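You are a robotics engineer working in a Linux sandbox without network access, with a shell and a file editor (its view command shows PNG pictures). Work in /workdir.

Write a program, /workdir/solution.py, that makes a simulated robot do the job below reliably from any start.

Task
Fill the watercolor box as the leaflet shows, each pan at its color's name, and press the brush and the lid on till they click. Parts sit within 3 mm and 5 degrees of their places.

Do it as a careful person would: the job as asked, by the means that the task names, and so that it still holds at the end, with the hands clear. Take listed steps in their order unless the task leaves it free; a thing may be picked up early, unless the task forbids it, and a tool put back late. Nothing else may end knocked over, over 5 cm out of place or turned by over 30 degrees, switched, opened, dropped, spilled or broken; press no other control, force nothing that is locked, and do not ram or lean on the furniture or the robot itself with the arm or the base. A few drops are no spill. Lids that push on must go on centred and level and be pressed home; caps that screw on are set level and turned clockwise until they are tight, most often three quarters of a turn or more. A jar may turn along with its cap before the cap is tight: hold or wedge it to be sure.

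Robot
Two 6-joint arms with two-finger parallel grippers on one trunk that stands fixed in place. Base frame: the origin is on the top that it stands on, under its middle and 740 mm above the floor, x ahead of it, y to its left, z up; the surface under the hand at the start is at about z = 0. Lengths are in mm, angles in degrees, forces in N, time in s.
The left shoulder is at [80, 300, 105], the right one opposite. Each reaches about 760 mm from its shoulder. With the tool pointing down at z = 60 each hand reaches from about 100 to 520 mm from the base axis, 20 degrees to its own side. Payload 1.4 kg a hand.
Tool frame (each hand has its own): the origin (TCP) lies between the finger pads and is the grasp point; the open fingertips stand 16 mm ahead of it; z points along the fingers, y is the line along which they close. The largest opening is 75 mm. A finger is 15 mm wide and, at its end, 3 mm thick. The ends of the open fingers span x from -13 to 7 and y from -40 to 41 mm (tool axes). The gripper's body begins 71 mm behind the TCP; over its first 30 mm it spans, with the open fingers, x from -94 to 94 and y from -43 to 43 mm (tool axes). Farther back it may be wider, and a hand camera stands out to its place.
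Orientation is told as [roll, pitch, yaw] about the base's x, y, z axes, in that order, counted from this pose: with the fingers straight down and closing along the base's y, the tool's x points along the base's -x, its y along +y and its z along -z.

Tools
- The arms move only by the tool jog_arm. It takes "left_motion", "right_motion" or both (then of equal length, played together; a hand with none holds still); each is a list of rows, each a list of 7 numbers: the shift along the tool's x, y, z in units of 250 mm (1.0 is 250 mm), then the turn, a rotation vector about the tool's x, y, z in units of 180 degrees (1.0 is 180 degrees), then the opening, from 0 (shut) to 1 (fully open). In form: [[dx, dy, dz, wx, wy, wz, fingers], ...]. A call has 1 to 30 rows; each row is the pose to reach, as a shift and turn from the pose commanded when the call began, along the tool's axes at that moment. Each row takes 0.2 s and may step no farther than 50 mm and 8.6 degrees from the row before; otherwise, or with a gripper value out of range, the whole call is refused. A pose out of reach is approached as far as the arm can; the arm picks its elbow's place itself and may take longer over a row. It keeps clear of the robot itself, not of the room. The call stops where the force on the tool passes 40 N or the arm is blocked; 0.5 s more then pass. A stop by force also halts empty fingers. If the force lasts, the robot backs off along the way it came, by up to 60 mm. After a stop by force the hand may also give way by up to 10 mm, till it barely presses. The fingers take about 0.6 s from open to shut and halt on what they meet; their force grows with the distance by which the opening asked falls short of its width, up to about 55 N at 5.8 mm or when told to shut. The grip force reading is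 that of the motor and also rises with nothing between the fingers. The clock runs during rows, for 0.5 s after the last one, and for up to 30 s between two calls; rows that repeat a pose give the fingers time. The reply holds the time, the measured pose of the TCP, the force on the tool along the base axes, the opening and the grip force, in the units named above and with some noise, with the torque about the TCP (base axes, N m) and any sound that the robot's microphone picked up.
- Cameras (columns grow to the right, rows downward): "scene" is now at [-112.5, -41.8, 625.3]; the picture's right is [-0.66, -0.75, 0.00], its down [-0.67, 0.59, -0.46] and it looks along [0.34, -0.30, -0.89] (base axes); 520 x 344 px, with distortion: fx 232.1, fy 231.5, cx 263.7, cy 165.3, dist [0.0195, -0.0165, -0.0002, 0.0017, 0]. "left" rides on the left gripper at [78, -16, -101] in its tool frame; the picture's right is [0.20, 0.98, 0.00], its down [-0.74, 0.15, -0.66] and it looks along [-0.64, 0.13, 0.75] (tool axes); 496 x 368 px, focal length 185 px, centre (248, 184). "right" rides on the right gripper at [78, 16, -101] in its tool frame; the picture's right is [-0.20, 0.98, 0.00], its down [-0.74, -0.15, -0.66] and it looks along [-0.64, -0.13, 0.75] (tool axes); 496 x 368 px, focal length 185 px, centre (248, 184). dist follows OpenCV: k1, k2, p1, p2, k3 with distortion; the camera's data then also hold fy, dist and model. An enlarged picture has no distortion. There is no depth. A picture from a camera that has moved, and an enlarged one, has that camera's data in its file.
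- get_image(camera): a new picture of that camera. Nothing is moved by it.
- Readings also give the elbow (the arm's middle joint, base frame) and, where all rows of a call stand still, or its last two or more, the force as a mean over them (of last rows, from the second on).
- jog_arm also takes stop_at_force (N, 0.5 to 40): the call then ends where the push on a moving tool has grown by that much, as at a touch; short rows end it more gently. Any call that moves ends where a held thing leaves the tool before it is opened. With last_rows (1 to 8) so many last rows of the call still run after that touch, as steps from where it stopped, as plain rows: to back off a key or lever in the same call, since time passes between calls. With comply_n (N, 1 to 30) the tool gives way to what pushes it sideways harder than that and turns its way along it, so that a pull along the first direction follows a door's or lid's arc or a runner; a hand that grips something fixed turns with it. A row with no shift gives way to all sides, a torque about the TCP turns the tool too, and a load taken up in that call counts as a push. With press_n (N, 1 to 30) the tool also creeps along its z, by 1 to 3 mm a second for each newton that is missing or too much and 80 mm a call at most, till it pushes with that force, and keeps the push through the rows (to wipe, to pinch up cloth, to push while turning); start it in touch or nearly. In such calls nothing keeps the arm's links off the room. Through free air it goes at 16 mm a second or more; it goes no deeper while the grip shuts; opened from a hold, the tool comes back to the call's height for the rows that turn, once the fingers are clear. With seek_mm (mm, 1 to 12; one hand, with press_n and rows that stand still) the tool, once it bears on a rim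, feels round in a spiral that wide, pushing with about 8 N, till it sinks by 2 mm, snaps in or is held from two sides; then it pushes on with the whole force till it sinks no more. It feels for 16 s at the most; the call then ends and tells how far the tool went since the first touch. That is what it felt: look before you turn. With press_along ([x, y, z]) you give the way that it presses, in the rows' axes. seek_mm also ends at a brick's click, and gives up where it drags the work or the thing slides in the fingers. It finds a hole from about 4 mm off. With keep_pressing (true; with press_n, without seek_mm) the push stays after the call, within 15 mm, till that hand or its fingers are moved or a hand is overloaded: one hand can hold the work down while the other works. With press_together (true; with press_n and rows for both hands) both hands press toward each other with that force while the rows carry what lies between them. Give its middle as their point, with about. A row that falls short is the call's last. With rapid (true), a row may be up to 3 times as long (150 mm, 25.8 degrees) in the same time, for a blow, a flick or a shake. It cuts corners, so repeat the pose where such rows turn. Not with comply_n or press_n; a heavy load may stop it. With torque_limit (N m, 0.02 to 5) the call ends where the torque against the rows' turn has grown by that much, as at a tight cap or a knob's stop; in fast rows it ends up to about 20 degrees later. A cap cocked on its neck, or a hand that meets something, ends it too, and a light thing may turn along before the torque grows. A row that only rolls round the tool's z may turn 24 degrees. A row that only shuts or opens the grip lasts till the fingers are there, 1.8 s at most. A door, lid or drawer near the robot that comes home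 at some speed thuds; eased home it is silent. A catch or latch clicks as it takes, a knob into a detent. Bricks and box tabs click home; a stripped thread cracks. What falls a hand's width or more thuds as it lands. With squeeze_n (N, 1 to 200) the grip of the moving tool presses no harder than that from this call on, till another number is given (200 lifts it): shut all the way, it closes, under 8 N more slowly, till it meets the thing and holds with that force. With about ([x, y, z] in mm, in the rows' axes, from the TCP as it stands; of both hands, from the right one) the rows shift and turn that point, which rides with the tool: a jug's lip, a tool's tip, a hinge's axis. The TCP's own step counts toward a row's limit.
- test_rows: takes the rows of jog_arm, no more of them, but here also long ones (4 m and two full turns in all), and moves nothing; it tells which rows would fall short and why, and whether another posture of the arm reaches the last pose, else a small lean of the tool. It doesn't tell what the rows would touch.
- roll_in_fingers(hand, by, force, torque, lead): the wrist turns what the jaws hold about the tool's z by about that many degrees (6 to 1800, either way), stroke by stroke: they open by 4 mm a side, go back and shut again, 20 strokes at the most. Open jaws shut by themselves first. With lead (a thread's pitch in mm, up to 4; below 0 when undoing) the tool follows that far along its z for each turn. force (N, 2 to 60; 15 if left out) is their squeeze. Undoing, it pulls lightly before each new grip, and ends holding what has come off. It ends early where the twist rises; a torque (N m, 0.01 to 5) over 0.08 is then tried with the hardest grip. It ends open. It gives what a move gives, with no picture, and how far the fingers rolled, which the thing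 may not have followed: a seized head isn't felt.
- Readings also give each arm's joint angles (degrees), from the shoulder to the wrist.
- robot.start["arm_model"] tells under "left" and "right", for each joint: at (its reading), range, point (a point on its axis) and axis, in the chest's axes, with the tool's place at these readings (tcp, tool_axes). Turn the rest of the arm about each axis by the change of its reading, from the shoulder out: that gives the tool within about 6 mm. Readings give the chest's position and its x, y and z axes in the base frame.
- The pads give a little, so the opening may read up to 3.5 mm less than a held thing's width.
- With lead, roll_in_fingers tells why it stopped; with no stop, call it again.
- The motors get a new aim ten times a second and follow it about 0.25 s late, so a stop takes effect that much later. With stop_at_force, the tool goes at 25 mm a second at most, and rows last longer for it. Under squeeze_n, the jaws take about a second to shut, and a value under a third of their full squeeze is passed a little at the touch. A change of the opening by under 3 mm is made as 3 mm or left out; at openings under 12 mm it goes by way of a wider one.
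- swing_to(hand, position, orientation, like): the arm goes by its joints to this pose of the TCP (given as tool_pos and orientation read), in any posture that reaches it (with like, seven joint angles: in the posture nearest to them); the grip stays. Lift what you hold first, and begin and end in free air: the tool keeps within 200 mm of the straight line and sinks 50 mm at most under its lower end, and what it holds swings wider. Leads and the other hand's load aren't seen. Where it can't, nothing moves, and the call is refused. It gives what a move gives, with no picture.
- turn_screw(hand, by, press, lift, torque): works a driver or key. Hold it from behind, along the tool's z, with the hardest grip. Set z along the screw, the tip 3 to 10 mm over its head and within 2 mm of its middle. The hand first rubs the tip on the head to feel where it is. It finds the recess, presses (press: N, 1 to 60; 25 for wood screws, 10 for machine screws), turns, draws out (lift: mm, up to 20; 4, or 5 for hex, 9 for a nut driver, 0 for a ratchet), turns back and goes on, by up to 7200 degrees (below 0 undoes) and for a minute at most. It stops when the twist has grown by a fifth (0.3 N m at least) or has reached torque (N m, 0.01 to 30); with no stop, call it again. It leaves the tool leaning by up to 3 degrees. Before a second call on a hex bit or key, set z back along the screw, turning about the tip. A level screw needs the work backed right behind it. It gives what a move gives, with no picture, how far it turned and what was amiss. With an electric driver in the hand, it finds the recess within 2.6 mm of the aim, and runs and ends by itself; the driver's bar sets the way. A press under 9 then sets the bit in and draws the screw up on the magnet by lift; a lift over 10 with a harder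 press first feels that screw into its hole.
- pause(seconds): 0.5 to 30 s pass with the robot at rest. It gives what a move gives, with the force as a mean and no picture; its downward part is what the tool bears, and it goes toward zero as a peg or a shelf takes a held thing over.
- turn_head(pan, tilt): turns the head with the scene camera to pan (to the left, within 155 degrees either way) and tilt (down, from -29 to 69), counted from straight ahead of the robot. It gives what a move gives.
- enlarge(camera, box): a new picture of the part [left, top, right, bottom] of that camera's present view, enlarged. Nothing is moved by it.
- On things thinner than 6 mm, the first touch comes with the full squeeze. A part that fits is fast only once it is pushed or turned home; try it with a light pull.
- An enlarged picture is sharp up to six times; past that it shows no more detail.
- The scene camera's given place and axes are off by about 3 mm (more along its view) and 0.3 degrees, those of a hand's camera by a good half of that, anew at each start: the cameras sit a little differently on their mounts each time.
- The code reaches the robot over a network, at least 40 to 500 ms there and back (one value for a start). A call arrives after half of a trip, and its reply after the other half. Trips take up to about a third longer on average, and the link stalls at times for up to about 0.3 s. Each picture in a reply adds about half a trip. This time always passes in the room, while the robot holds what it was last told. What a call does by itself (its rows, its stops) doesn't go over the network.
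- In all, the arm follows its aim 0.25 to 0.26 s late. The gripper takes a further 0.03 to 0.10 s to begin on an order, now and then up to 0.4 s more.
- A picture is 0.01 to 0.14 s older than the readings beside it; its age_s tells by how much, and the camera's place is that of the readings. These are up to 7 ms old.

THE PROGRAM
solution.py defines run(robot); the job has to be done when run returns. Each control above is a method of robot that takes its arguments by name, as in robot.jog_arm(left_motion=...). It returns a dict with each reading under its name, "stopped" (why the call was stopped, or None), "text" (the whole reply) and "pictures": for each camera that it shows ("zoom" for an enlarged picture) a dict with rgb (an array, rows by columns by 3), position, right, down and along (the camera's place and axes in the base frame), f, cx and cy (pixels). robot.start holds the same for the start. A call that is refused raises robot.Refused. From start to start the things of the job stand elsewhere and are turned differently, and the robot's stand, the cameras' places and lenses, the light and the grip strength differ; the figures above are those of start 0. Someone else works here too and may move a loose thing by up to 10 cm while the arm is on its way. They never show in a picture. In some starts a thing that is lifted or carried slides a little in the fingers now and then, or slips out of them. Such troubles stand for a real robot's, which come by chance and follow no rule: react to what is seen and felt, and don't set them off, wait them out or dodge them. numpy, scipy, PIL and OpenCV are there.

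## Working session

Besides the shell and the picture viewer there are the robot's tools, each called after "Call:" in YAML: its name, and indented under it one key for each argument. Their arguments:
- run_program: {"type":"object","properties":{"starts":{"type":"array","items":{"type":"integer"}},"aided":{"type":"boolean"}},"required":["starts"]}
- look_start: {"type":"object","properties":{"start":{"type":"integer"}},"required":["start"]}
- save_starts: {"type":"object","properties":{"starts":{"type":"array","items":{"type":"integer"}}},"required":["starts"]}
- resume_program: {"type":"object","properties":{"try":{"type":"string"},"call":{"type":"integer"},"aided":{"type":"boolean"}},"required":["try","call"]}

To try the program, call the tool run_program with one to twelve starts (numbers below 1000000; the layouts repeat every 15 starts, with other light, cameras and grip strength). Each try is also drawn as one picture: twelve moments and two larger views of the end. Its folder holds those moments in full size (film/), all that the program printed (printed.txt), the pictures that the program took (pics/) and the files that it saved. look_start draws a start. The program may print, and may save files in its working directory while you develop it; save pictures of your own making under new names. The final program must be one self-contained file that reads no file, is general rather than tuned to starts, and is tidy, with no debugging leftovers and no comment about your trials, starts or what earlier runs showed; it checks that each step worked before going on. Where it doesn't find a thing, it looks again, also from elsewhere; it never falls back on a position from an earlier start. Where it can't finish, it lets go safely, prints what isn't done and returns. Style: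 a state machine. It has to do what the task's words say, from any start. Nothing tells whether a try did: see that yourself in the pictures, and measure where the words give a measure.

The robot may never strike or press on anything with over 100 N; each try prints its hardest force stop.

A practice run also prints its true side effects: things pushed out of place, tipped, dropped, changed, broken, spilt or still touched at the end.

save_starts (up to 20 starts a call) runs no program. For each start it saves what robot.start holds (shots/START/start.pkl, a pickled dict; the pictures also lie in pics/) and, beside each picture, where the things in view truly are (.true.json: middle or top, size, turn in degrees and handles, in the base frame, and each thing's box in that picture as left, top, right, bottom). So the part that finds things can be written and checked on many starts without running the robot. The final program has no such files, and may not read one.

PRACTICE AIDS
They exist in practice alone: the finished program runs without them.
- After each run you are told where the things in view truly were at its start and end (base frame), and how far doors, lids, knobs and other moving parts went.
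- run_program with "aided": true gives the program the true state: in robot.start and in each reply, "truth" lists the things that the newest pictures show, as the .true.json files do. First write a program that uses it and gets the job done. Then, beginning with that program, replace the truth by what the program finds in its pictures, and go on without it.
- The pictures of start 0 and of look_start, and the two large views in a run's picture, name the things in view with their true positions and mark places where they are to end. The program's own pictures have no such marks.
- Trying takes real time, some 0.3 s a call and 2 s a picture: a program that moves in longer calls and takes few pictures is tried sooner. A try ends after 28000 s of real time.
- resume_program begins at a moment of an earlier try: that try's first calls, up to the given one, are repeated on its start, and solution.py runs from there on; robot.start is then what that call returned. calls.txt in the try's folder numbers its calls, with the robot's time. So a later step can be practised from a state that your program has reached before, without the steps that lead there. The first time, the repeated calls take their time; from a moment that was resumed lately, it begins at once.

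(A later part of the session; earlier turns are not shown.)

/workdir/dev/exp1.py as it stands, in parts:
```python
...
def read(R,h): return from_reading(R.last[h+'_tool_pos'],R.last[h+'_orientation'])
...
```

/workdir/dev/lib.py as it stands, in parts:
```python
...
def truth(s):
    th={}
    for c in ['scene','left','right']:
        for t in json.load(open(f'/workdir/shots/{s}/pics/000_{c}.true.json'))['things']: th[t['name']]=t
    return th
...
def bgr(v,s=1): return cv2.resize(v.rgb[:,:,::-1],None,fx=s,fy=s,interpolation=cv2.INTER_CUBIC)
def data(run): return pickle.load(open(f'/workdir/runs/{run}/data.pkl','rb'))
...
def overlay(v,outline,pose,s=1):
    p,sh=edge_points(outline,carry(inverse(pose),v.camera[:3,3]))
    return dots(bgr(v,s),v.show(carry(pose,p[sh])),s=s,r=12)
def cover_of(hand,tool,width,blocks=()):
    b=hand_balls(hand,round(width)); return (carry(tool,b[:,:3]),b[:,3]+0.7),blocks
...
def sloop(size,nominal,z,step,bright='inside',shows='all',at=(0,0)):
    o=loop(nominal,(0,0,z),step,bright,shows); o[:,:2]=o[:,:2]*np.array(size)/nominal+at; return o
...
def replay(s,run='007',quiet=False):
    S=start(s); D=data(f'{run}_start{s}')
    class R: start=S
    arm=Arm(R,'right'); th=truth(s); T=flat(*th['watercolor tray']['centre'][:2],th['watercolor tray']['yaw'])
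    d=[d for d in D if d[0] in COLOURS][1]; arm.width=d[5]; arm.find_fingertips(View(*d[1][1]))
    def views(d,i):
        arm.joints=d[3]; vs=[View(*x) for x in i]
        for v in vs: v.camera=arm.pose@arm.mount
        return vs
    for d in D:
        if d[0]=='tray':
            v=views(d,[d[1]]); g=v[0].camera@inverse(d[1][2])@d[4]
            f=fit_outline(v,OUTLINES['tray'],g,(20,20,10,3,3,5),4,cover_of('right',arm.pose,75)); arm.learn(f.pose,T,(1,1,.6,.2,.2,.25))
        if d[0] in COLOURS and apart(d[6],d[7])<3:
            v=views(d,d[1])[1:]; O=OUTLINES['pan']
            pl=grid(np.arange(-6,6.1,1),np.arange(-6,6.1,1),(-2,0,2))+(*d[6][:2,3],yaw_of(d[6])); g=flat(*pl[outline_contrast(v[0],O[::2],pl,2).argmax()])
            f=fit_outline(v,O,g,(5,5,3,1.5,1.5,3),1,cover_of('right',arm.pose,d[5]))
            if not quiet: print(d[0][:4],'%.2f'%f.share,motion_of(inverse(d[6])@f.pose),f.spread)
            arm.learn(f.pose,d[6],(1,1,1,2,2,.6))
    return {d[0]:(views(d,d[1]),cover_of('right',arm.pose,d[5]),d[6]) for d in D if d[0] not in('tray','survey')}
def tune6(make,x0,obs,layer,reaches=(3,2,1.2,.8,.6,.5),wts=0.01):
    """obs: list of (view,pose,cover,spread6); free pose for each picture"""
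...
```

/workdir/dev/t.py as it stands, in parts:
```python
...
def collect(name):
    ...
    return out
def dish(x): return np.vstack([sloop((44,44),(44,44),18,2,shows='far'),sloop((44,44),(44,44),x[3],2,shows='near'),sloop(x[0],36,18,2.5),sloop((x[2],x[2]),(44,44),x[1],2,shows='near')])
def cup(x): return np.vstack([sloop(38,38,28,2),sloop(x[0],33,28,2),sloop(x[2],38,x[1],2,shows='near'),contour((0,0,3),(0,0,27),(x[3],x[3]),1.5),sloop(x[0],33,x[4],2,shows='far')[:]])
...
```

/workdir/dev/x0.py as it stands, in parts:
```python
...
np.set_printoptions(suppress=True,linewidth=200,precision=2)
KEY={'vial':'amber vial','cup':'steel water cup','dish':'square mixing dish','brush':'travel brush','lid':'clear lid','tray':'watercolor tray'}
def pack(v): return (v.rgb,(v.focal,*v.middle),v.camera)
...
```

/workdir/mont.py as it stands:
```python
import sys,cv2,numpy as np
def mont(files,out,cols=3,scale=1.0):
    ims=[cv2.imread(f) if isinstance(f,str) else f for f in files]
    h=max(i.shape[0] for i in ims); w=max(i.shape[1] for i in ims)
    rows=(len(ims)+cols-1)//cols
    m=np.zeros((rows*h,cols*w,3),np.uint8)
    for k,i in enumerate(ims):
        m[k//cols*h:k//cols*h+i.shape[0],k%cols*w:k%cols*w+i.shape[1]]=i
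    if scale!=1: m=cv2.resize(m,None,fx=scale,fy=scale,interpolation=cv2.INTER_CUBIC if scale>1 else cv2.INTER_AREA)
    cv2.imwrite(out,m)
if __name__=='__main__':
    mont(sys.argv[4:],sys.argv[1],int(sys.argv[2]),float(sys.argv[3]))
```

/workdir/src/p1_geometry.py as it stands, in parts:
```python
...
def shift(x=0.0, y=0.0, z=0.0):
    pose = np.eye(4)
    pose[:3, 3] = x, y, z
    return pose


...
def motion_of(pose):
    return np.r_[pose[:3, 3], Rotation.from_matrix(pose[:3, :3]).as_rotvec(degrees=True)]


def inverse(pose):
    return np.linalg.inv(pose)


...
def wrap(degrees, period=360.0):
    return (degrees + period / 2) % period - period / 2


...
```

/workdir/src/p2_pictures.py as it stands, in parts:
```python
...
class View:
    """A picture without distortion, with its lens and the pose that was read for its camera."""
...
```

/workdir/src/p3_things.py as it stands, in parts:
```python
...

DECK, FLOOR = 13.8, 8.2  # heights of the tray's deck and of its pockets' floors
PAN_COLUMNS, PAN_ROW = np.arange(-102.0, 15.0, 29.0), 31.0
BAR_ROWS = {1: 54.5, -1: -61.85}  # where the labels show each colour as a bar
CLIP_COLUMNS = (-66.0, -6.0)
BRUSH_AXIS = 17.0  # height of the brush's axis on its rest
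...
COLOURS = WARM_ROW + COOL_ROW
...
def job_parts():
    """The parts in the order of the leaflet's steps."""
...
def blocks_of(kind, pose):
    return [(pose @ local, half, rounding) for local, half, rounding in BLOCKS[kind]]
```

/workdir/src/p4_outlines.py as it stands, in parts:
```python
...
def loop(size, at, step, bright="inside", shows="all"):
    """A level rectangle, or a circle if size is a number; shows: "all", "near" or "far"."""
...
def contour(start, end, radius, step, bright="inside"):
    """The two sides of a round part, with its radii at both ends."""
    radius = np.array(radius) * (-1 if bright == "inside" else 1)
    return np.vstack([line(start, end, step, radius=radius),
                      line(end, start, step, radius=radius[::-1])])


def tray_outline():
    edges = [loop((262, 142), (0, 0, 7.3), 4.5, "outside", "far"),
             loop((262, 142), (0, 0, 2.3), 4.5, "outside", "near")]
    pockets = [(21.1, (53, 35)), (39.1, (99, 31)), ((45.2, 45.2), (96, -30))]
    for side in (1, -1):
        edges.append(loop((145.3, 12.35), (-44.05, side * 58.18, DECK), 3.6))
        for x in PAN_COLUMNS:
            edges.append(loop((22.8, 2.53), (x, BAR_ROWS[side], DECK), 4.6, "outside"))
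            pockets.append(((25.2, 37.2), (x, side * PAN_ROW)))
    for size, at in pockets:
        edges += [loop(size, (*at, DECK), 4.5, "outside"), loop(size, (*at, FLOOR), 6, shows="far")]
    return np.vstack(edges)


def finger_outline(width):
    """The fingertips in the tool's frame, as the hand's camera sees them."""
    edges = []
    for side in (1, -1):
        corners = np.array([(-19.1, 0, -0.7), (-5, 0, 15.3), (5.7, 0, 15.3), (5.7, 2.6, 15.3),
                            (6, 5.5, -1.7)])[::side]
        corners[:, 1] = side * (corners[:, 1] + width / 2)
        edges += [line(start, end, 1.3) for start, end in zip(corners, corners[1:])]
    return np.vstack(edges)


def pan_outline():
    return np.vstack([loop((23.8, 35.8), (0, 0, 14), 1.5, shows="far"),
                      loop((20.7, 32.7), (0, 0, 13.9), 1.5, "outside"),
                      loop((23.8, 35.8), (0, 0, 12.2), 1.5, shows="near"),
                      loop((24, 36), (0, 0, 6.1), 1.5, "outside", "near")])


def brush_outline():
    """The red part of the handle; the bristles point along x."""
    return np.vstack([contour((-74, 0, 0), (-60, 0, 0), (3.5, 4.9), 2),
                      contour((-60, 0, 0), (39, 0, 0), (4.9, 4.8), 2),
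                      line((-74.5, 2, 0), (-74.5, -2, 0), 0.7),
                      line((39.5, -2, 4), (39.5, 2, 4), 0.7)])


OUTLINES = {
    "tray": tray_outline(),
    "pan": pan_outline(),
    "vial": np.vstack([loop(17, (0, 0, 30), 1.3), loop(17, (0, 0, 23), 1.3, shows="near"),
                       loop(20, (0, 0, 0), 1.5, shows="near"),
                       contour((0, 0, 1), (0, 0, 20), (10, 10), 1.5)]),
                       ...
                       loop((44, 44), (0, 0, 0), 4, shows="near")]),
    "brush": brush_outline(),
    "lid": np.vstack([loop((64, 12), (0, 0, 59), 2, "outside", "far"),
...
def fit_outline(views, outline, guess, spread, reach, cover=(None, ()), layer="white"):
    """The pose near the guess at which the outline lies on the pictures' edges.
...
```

View /workdir/pics/a.png

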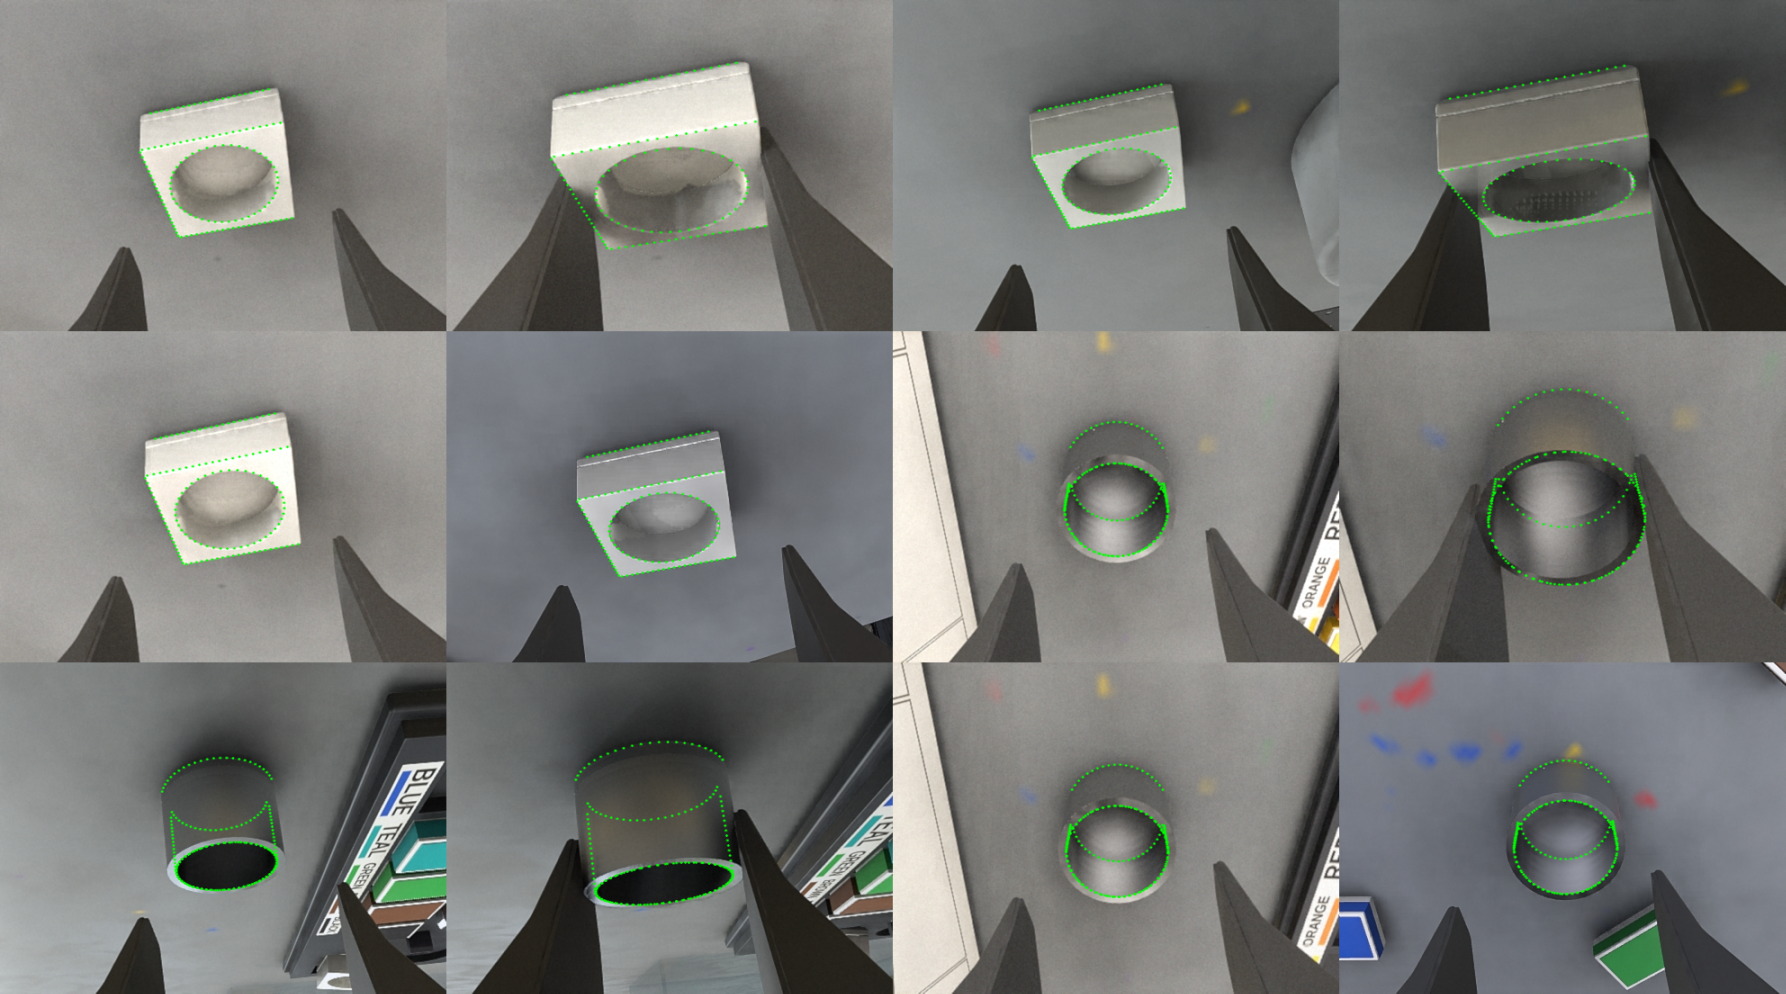

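```bash
cd /workdir/dev; python3 - <<'E'
s=open('t.py').read()
s=s[:s.index('def dish(x)')]
open('collect.py','w').write(s)
open('t.py','w').write('''from collect import *
def dish(x): return np.vstack([sloop((44,44),(44,44),18,2),sloop(x[0],36,18,2.5),sloop((44,44),(44,44),x[1],2,shows='near')])
def cup(x): return np.vstack([sloop(38,38,28,2),sloop(x[0],33,28,2),sloop(38,38,x[1],2,shows='near'),contour((0,0,3),(0,0,27),(x[2],x[2]),1.5)])
def vial(x): return np.vstack([sloop(x[0],17,30,1.3),sloop(x[0],17,x[1],1.3,shows='near'),sloop(20,20,x[2],1.5,shows='near'),contour((0,0,2),(0,0,20),(10,10),1.5),contour((0,0,24),(0,0,29),(x[0]/2,x[0]/2),1.5)])
ims=[]
for name,make,x0,w in (('dish',dish,[36,2],[.01,.01]),('cup',cup,[33,1.5,19],[1,.01,1]),('vial',vial,[17,23,1],[.1,.1,.1])):
    obs=collect(name); x,P=tune6(make,x0,obs,'colour',wts=np.array(w),reaches=(1.5,1.2,.8,.6,.5))
    ims+=[overlay(o[0],make(x),p)[20:330,80:420] for o,p in zip(obs,P)]
mont(ims,'/workdir/pics/a.png',6,.95)
''')
E
python3 t.py
```

```text
6 897 0.18 [35.83  2.29]
[[-0.4  0.3 -0.4  0.3  0.1 -0.3]
 [-2.7  0.4  1.8  1.   1.5  1.2]
 [ 2.3 -0.3 -2.1 -0.2 -0.1 -0.7]
 [ 1.1 -0.2 -0.5 -0.3 -0.3 -0.1]
 [-0.3  0.6 -0.6  0.3 -0.  -0.1]
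 [ 0.6 -0.1  0.   0.  -0.1  0.2]]
6 886 0.23 [32.79  0.92 19.36]
[[ 0.4 -0.2  0.5 -0.3  0.1 -5.7]
 [-0.7  0.2  0.7  0.3  0.5  0.1]
 [ 0.2  2.6 -0.9  0.4 -0.3 -0.2]
 [ 1.  -0.3  0.  -0.3 -0.2 -0. ]
 [ 0.1 -0.3  0.2 -0.1 -0.  -0.7]
 [ 0.3 -0.5 -0.8 -0.3 -0.1 -0.2]]
6 603 0.16 [16.97 21.97  1.49]
[[-0.3 -0.2 -0.2 -0.   0.8 -0. ]
 [ 0.1 -0.3 -0.2  0.2  0.2 -0. ]
 [ 1.3  0.9 -0.7  0.   0.  -0. ]
 [ 2.  -0.2 -0.4  0.1  0.  -0. ]
 [ 1.8  1.5 -1.5  1.8 -2.9  0.1]
 [-0.2  0.1 -0.  -0.2  0.1 -0. ]]
```

View /workdir/pics/a.png

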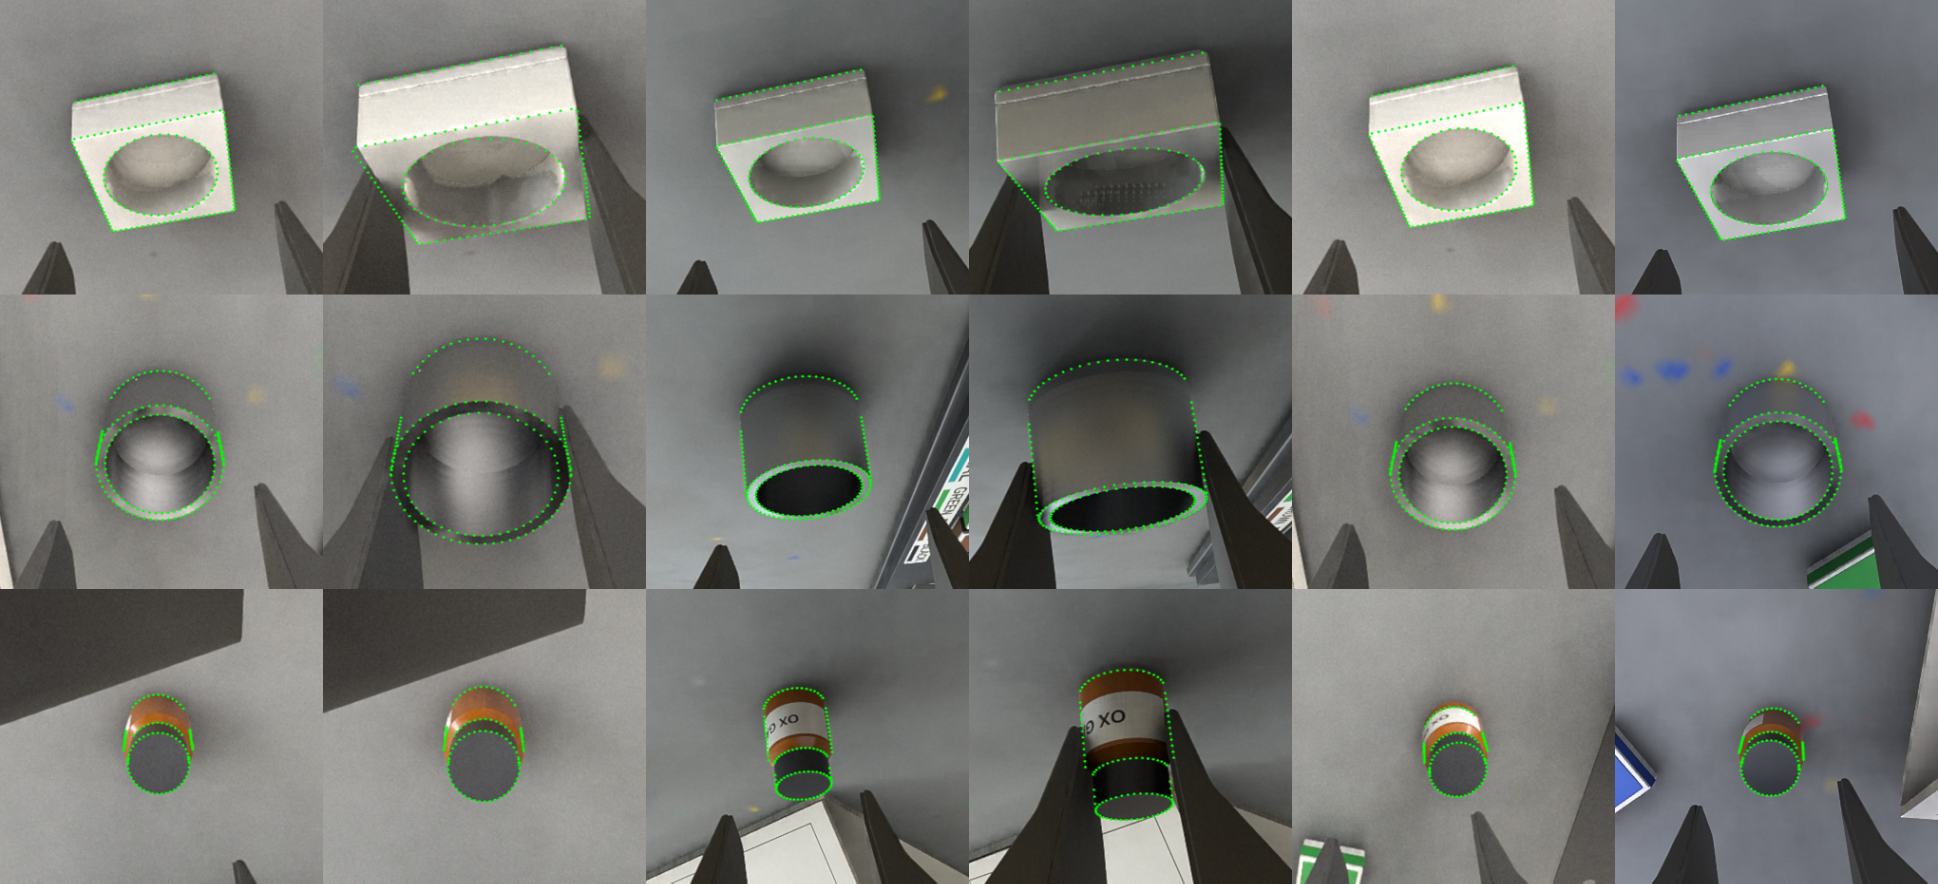

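```bash
cd /workdir/dev; python3 - <<'E'
import re
s=open('../src/p4_outlines.py').read()
a=s.index('    "vial": np.vstack'); b=s.index('    "brush": brush_outline')
s=s[:a]+'''    "vial": np.vstack([loop(17, (0, 0, 30), 1.3), loop(17, (0, 0, 22), 1.3, shows="near"),
                       loop(20, (0, 0, 1.5), 1.5, shows="near"),
                       contour((0, 0, 2), (0, 0, 19), (10, 10), 1.5),
                       contour((0, 0, 23), (0, 0, 29), (8.5, 8.5), 1.5)]),
    "cup": np.vstack([loop(38, (0, 0, 28), 2), loop(32.9, (0, 0, 28), 2),
                      loop(38, (0, 0, 1.2), 2, shows="near"),
                      contour((0, 0, 3), (0, 0, 26), (19, 19), 2)]),
    "dish": np.vstack([loop((44, 44), (0, 0, 18), 2), loop(35.9, (0, 0, 18), 2.5),
                       loop((44, 44), (0, 0, 2.1), 2, shows="near")]),
'''+s[b:]
open('../src/p4_outlines.py','w').write(s)
E
cat > t.py <<'E'
from lib import *
P={p.name:p for p in job_parts()}
for run in ('010_start0','010_start4'):
    D=data(run); done=[]; cur=None
    for i,d in enumerate(D):
        if d[0] in P:
            if cur and cur in COLOURS and cur not in ('teal','black') and (run=='010_start0' or cur in('brown','green')): done.append(cur)
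            cur=d[0]
        if d[0]=='tray' and i+1<len(D) and D[i+1][0]=='held' and D[i-1][0]=='tray':
            v=View(*d[1]); h=D[i+1]; T=d[4]; cov=cover_of('right',h[3],h[4],blocks_of(P[cur].kind,h[5]))
            e=(inverse(T@P[cur].seat)@h[5])[:3,3]
            if e[2]>3.5 or cur not in COLOURS: continue
            out=[]
            for n in done:
                f=fit_outline([v],OUTLINES['pan'],T@P[n].seat,(1,1,2,.1,.1,1),1.5,cov)
                if f.share>.8 and f.spread[2]<.4: out.append(motion_of(inverse(T@P[n].seat)@f.pose)[2])
            f=fit_outline([v],OUTLINES['pan'],h[5],(2,2,2,1,1,1),1.5,(cov[0],()))
            print(cur,'held zoom',e,'whole',(inverse(T@P[cur].seat)@f.pose)[:3,3],'others z',np.array(out))
E
python3 t.py
```

```text
orange held zoom [-0.41 -1.01  1.14] whole [-0.48  0.38 -0.31] others z []
pink held zoom [-0.15 -0.89  0.64] whole [-0.12  0.45 -0.69] others z []
yellow held zoom [-1.63  0.    2.75] whole [ 0.4  -0.2   0.27] others z []
red held zoom [ 0.84 -0.44  1.74] whole [-0.3  -0.17 -0.65] others z [0.12]
purple held zoom [-1.1  -0.23  1.68] whole [-0.25 -0.61  0.02] others z [0.51 1.19]
brown held zoom [ 0.32 -1.01  0.75] whole [ 0.6   0.95 -2.16] others z []
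blue held zoom [-1.   -0.27  0.97] whole [ 0.86 -0.6  -1.26] others z [0.09]
green held zoom [ 0.76 -0.02  1.93] whole [0.03 0.35 0.25] others z [-1.02  0.44]
pink held zoom [ 0.51 -1.03  3.46] whole [0.65 1.11 2.11] others z []
yellow held zoom [-1.65  0.47  1.29] whole [ 0.56  0.32 -0.14] others z []
purple held zoom [-1.    0.71  1.13] whole [ 1.23  0.36 -0.59] others z []
teal held zoom [ 0.84 -2.13  1.26] whole [ 0.85 -0.81 -0.56] others z []
brown held zoom [0.18 0.91 1.05] whole [0.21 0.65 0.04] others z []
green held zoom [-0.76  0.44  0.85] whole [ 1.16  0.29 -0.42] others z []
black held zoom [-0.71  0.24  0.55] whole [ 1.18  0.14 -0.88] others z [0.37]
```

```bash
cd /workdir/dev; cat > t.py <<'E'
from lib import *
P={p.name:p for p in job_parts()}
obs=[]
for run in ('010_start0','010_start4'):
    D=data(run); cur=None
    for i,d in enumerate(D):
        if d[0] in P: cur=d[0]
        if d[0]=='tray' and i+1<len(D) and D[i+1][0]=='held' and D[i-1][0]=='tray':
            h=D[i+1]; T=d[4]; e=(inverse(T@P[cur].seat)@h[5])[:3,3]
            if e[2]>3 or cur not in COLOURS: continue
            ray=h[5][:3,3]-View(*h[1]).camera[:3,3]; ray/=-(inverse(T)[:3,:3]@ray)[2]
            obs.append((View(*h[1]),shift(*ray*e[2])@h[5],cover_of('right',h[3],h[4]),(1,1,.1,.4,.4,1)))
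def pan(x): return np.vstack([sloop((x[0],x[1]),(24,36),14,1.5,shows='far'),sloop((x[2],x[3]),(21,33),x[4],1.5,'outside'),sloop((x[0],x[1]),(24,36),x[5],1.5,shows='near'),sloop((24,36),(24,36),x[6],1.5,'outside','near')])
x,Q=tune6(pan,[24,36,21,33,13.9,12.2,6.1],obs,'white',reaches=(.7,.6,.5))
mont([overlay(o[0],pan(x),p,2)[100:560,200:800] for o,p in zip(obs,Q)][:6],'/workdir/pics/a.png',3,1)
E
python3 t.py
```

```text
14 1865 0.11 [24.22 36.21 20.96 33.01 14.31 13.01  6.32]
[[-0.1 -0.2 -0.1  0.1  0.4  0.1]
 [-0.   0.1 -0.5 -0.   0.2  0.1]
 [-1.   0.3  1.4  0.3 -0.4  0.2]
 [-0.4  0.1  0.4  0.1 -0.4  0.1]
 [-0.4  0.1  0.4  0.2 -0.4  0.1]
 [-0.2  0.  -0.2  0.3  0.5  0.2]
 [-0.   0.1 -0.1  0.2 -0.3  0.1]
 [-0.6  0.3  0.8  0.7 -0.3  0.4]
 [-0.3 -0.   0.2 -0.2 -0.7 -0.1]
 [-0.   0.  -0.   0.  -0.6 -0.2]
 [-0.2 -0.   0.   1.   0.7  0.3]
 [-0.1 -0.2 -0.  -0.1  0.3  0.2]
 [-0.   0.1 -0.1  0.2 -0.6  0.2]
 [ 0.2  0.  -0.3  0.1 -1.1  0.2]]
```

View /workdir/pics/a.png

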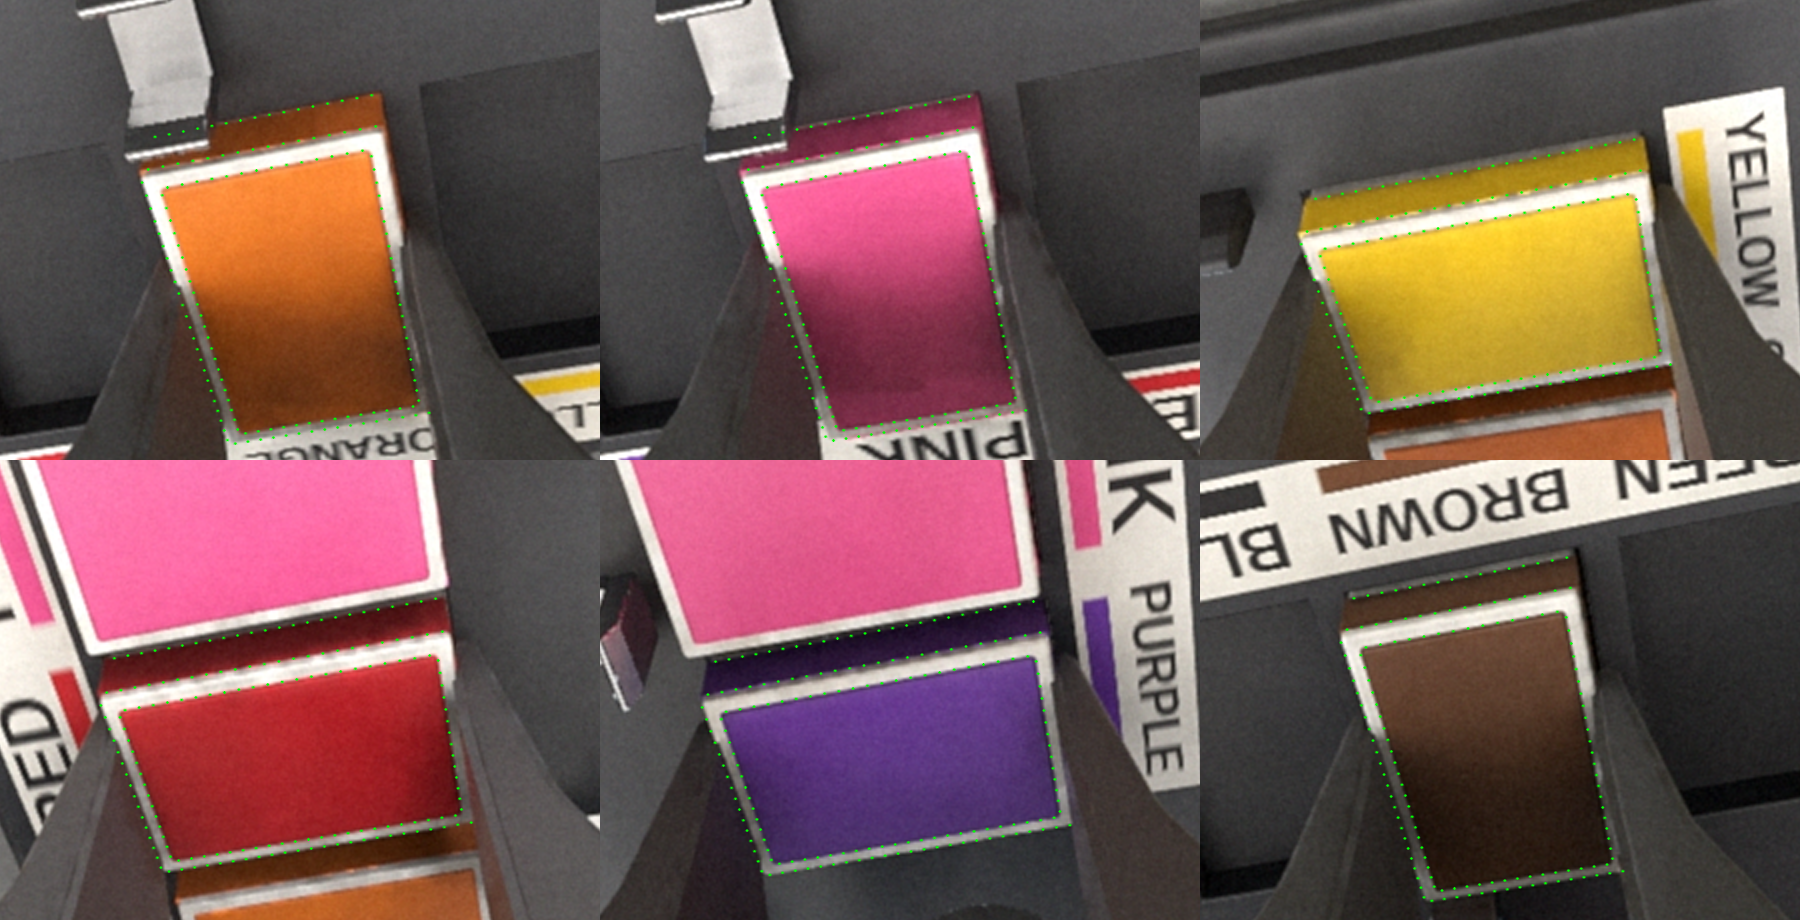

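```bash
cd /workdir/dev; python3 - <<'E'
s=open('../src/p4_outlines.py').read()
a=s.index('def pan_outline'); b=s.index('def brush_outline')
s=s[:a]+'''def pan_outline(step):
    return np.vstack([loop((24.15, 36.15), (0, 0, 14), step, shows="far"),
                      loop((21, 33), (0, 0, 14.2), step, "outside"),
                      loop((24.15, 36.15), (0, 0, 12.85), step, shows="near"),
                      loop((24, 36), (0, 0, 6.2), step, "outside", "near")])


'''+s[b:]
s=s.replace('"pan": pan_outline(),','"pan": pan_outline(1.5),')
a=s.index('def tray_outline'); b=s.index('def finger_outline')
s=s[:a]+'''def tray_outline(parts=()):
    """The tray with its labels and pockets, and with the pans that are in it."""
    edges = [loop((262, 142), (0, 0, 7.3), 4.5, "outside", "far"),
             loop((262, 142), (0, 0, 2.3), 4.5, "outside", "near")]
    for side in (1, -1):
        edges.append(loop((145.3, 12.35), (-44.05, side * 58.18, DECK), 3.6))
        edges += [loop((22.8, 2.53), (x, BAR_ROWS[side], DECK), 4.6, "outside") for x in PAN_COLUMNS]
    for part in parts or job_parts():
        at = part.seat[:2, 3]
        if part.kind in POCKETS and not part.done:
            edges += [loop(POCKETS[part.kind], (*at, DECK), 4.5, "outside"),
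                      loop(POCKETS[part.kind], (*at, FLOOR), 6, shows="far")]
        elif part.kind == "pan":
            edges += [loop((24.3, 36.3), (*at, FLOOR + 14), 7, shows="far"),
                      loop((20.8, 32.8), (*at, FLOOR + 14), 7, "outside")]
    return np.vstack(edges)


'''+s[b:]
open('../src/p4_outlines.py','w').write(s)
s=open('../src/p3_things.py').read()
s=s.replace('DECK, FLOOR = 13.8, 8.2','DECK, FLOOR = 13.8, 8.2').replace('CLIP_COLUMNS =','POCKETS = {"pan": (25.2, 37.2), "vial": 21.1, "cup": 39.1, "dish": (45.2, 45.2)}\nCLIP_COLUMNS =',1)
open('../src/p3_things.py','w').write(s)
E
cat > t.py <<'E'
from lib import *
ims=[]
for s in (0,10):
    R=replay(s,quiet=True); print(R.keys())
    for n in ('lid','brush'):
        if n in R: ims+=[bgr(v,1.25) for v in R[n][0]]
mont(ims,'/workdir/pics/a.png',3,1)
for s in range(15):
    th=truth(s); T=th['watercolor tray']; L=th.get('clear lid'); B=th.get('travel brush')
    def d(t):
        if not t: return None
        c=np.array(t['centre'][:2]); o=[]
        for h in (-1,1):
            r=c-(60,300*h); o+=[int(np.hypot(*r)),int(wrap(t['yaw']-np.degrees(np.arctan2(r[1],r[0])),360))]
        return c.astype(int).tolist(),int(t['yaw']),o
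    print(s,'T',d(T),'L',d(L),'B',d(B))
E
python3 t.py
```

```text
dict_keys(['orange', 'pink', 'yellow', 'red', 'purple', 'teal', 'brown', 'blue', 'green', 'black', 'vial', 'dish', 'cup', 'brush', 'lid'])
dict_keys(['orange', 'pink', 'yellow', 'red', 'purple', 'teal', 'brown', 'blue', 'green', 'black', 'vial', 'dish', 'cup', 'brush', 'lid'])
0 T ([293, -309], -90, [233, -87, 652, -20]) L ([208, -689], 37, [416, 106, 1000, 118]) B ([430, -419], -75, [388, -57, 808, -12])
1 T ([533, 147], -15, [650, -58, 497, 2]) L ([697, 395], 143, [942, 95, 644, 134]) B ([385, 310], 68, [691, 6, 325, 66])
2 T ([485, -132], -109, [457, -130, 606, -63]) L ([796, -121], 50, [757, 36, 847, 79]) B ([566, 114], 23, [653, -16, 539, 43])
3 T ([239, -251], -84, [185, -99, 579, -11]) L ([253, -592], 90, [350, 146, 912, 167]) B ([404, -401], -84, [358, -67, 780, -20])
4 T ([503, -43], 3, [512, -27, 560, 40]) L ([785, -20], 83, [777, 61, 792, 106]) B ([605, 118], -29, [686, -66, 574, -10])
5 T ([211, 64], -158, [394, 134, 280, -100]) L ([255, -251], 86, [201, 71, 584, 156]) B ([449, 35], -92, [513, -132, 470, -57])
6 T ([508, -145], 74, [474, 54, 631, 118]) L ([785, -134], -142, [743, -154, 844, -111]) B ([534, 63], 1, [597, -36, 529, 27])
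7 T ([523, -121], 143, [496, 121, 625, -174]) L ([776, 21], 86, [784, 61, 768, 107]) B ([576, 102], -30, [654, -67, 552, -9])
8 T ([284, -302], -91, [224, -90, 642, -21]) L ([286, -628], -6, [398, 49, 955, 70]) B ([444, -300], -91, [384, -91, 712, -33])
9 T ([210, -241], -88, [161, -109, 561, -13]) L ([309, -590], 179, [382, -131, 924, -106]) B ([398, -221], -87, [347, -100, 621, -29])
10 T ([457, -87], -108, [450, -136, 554, -63]) L ([752, 42], 7, [771, -19, 738, 27]) B None
11 T ([256, -292], -86, [196, -88, 623, -14]) L ([161, -663], -24, [376, 50, 968, 60]) B ([399, -409], -62, [356, -44, 785, 2])
12 T ([274, -252], -93, [219, -105, 592, -24]) L ([261, -568], 177, [335, -129, 890, -106]) B ([388, -330], -90, [329, -84, 710, -27])
13 T ([223, -343], 99, [168, 113, 663, 174]) L ([331, -677], 178, [464, -127, 1013, -107]) B ([384, -419], -118, [345, -97, 788, -52])
14 T ([276, -325], -97, [217, -90, 661, -26]) L ([301, -596], -169, [381, -118, 927, -94]) B ([406, -336], -81, [347, -75, 724, -19])
```

View /workdir/pics/a.png

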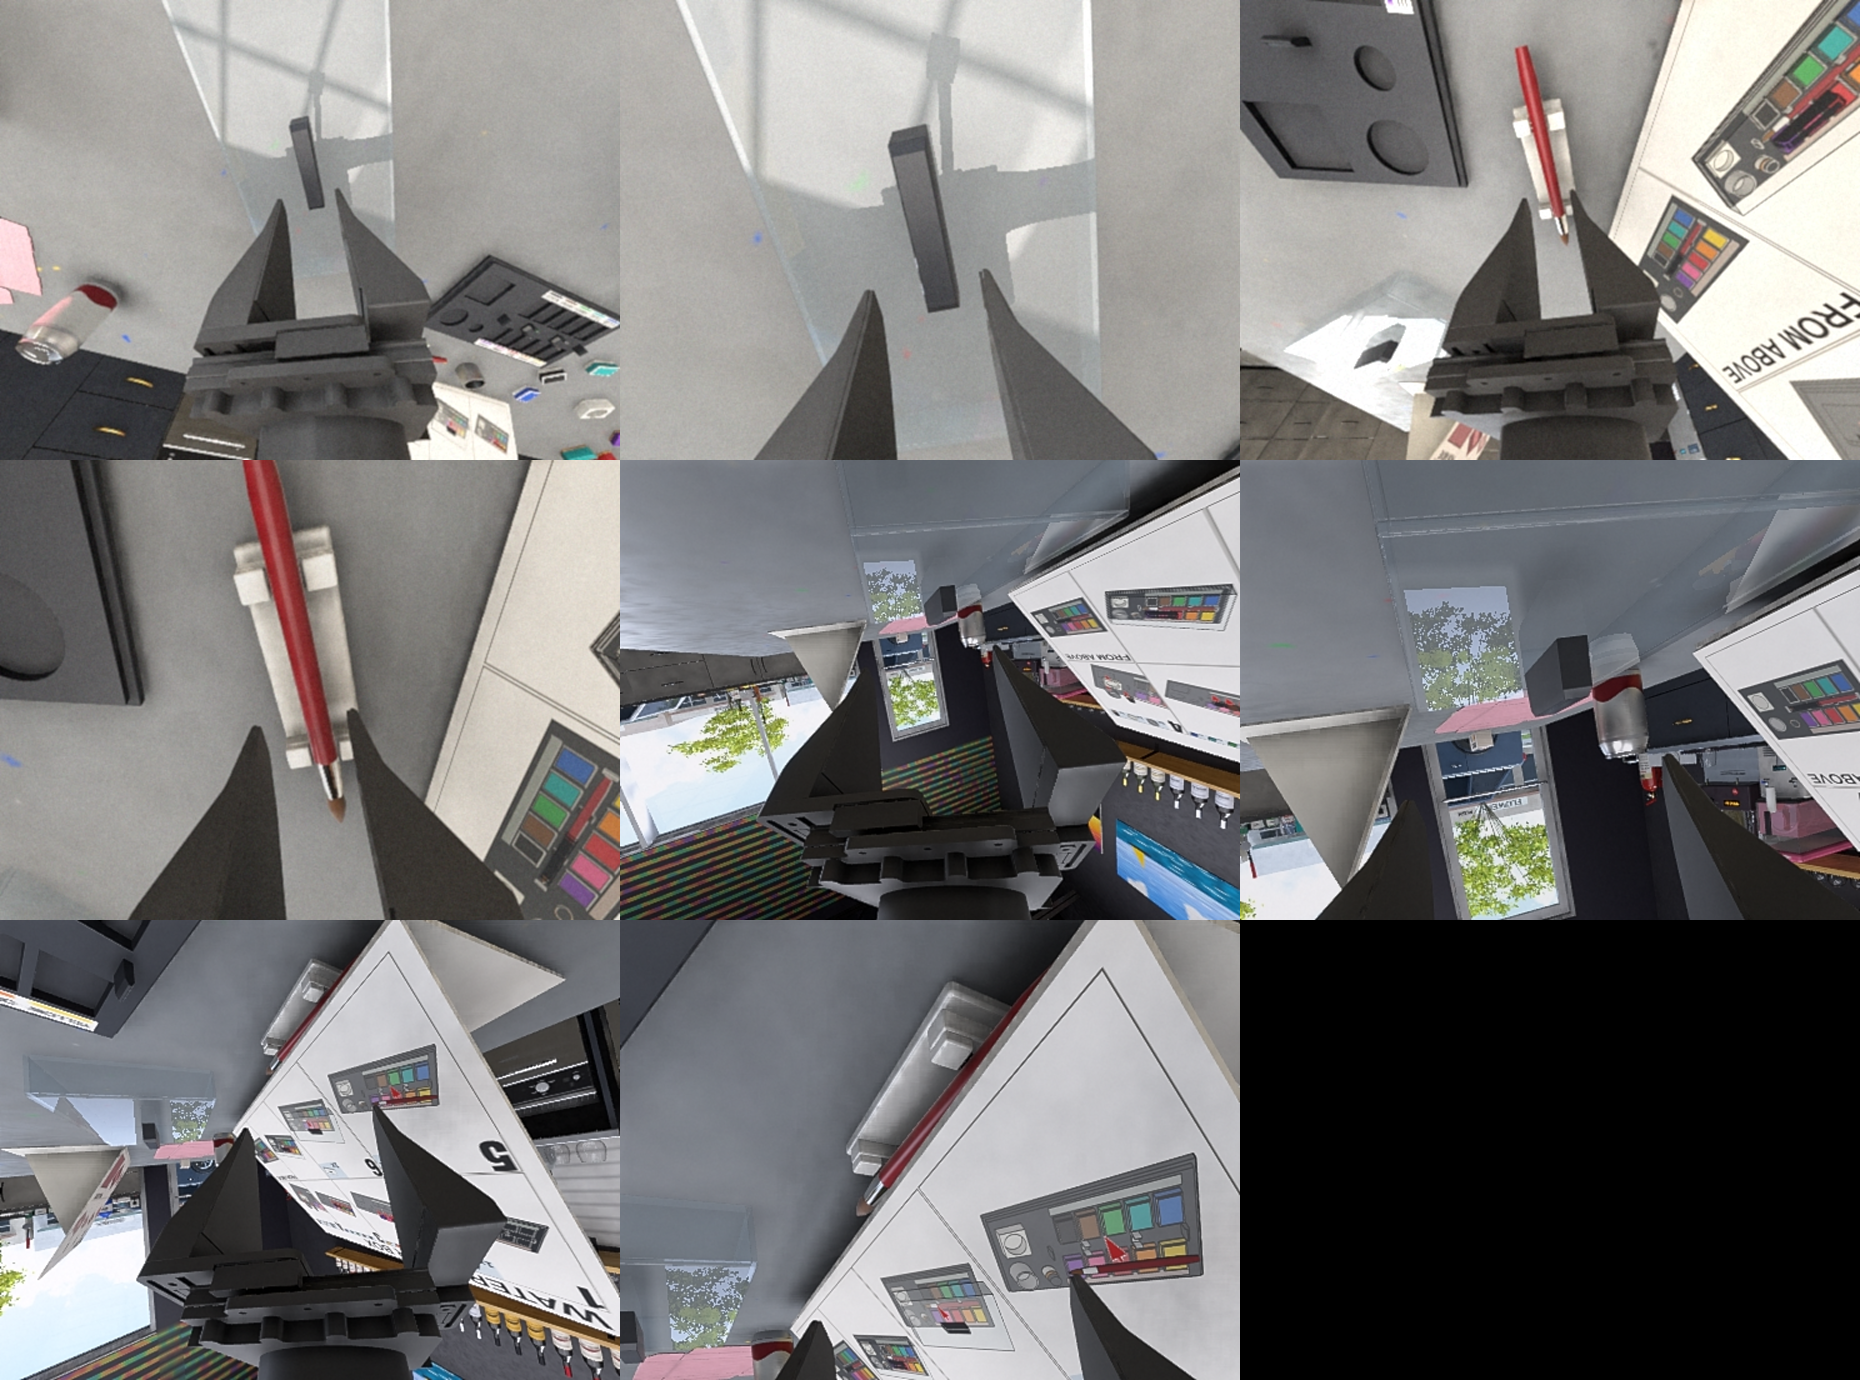

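```bash
cd /workdir/dev; cat > t.py <<'E'
from lib import *
R=replay(0,quiet=True); V,cov,P=R['lid']
def lid(x): return np.vstack([sloop((x[0],x[1]),(60,12),x[2],2,'outside',shows='far'),sloop((x[0],x[1]),(60,12),x[3],2,'outside',shows='near')])
obs=[(v,P,cov,(3,3,.5,.3,.3,2)) for v in V[1:]]
x,Q=tune6(lid,[60,12,60,42],obs,'white',wts=np.array([.01,.01,3,.01]),reaches=(4,3,2,1,.6))
O=np.vstack([lid(x),loop((261,141),(0,0,42),6),loop((261,141),(0,0,0),6)])
ims=[overlay(v,O,Q[0],2) for v in V]
R=replay(10,quiet=True); V,cov,P=R['lid']
f=fit_outline(V[1:],lid(x),P,(8,8,2,.3,.3,2),8,cov); print(f.share,motion_of(inverse(P)@f.pose))
ims+=[overlay(v,O,f.pose,2) for v in V]
mont(ims,'/workdir/pics/a.png',2,.95)
E
python3 t.py
```

```text
1 46 0.1 [63.75 13.92 60.   42.  ]
[[ 0.  -0.   0.   0.   0.   0.5]]
0.3611111111111111 [ -3.59 -12.82   3.5    0.04   0.19  -3.8 ]
```

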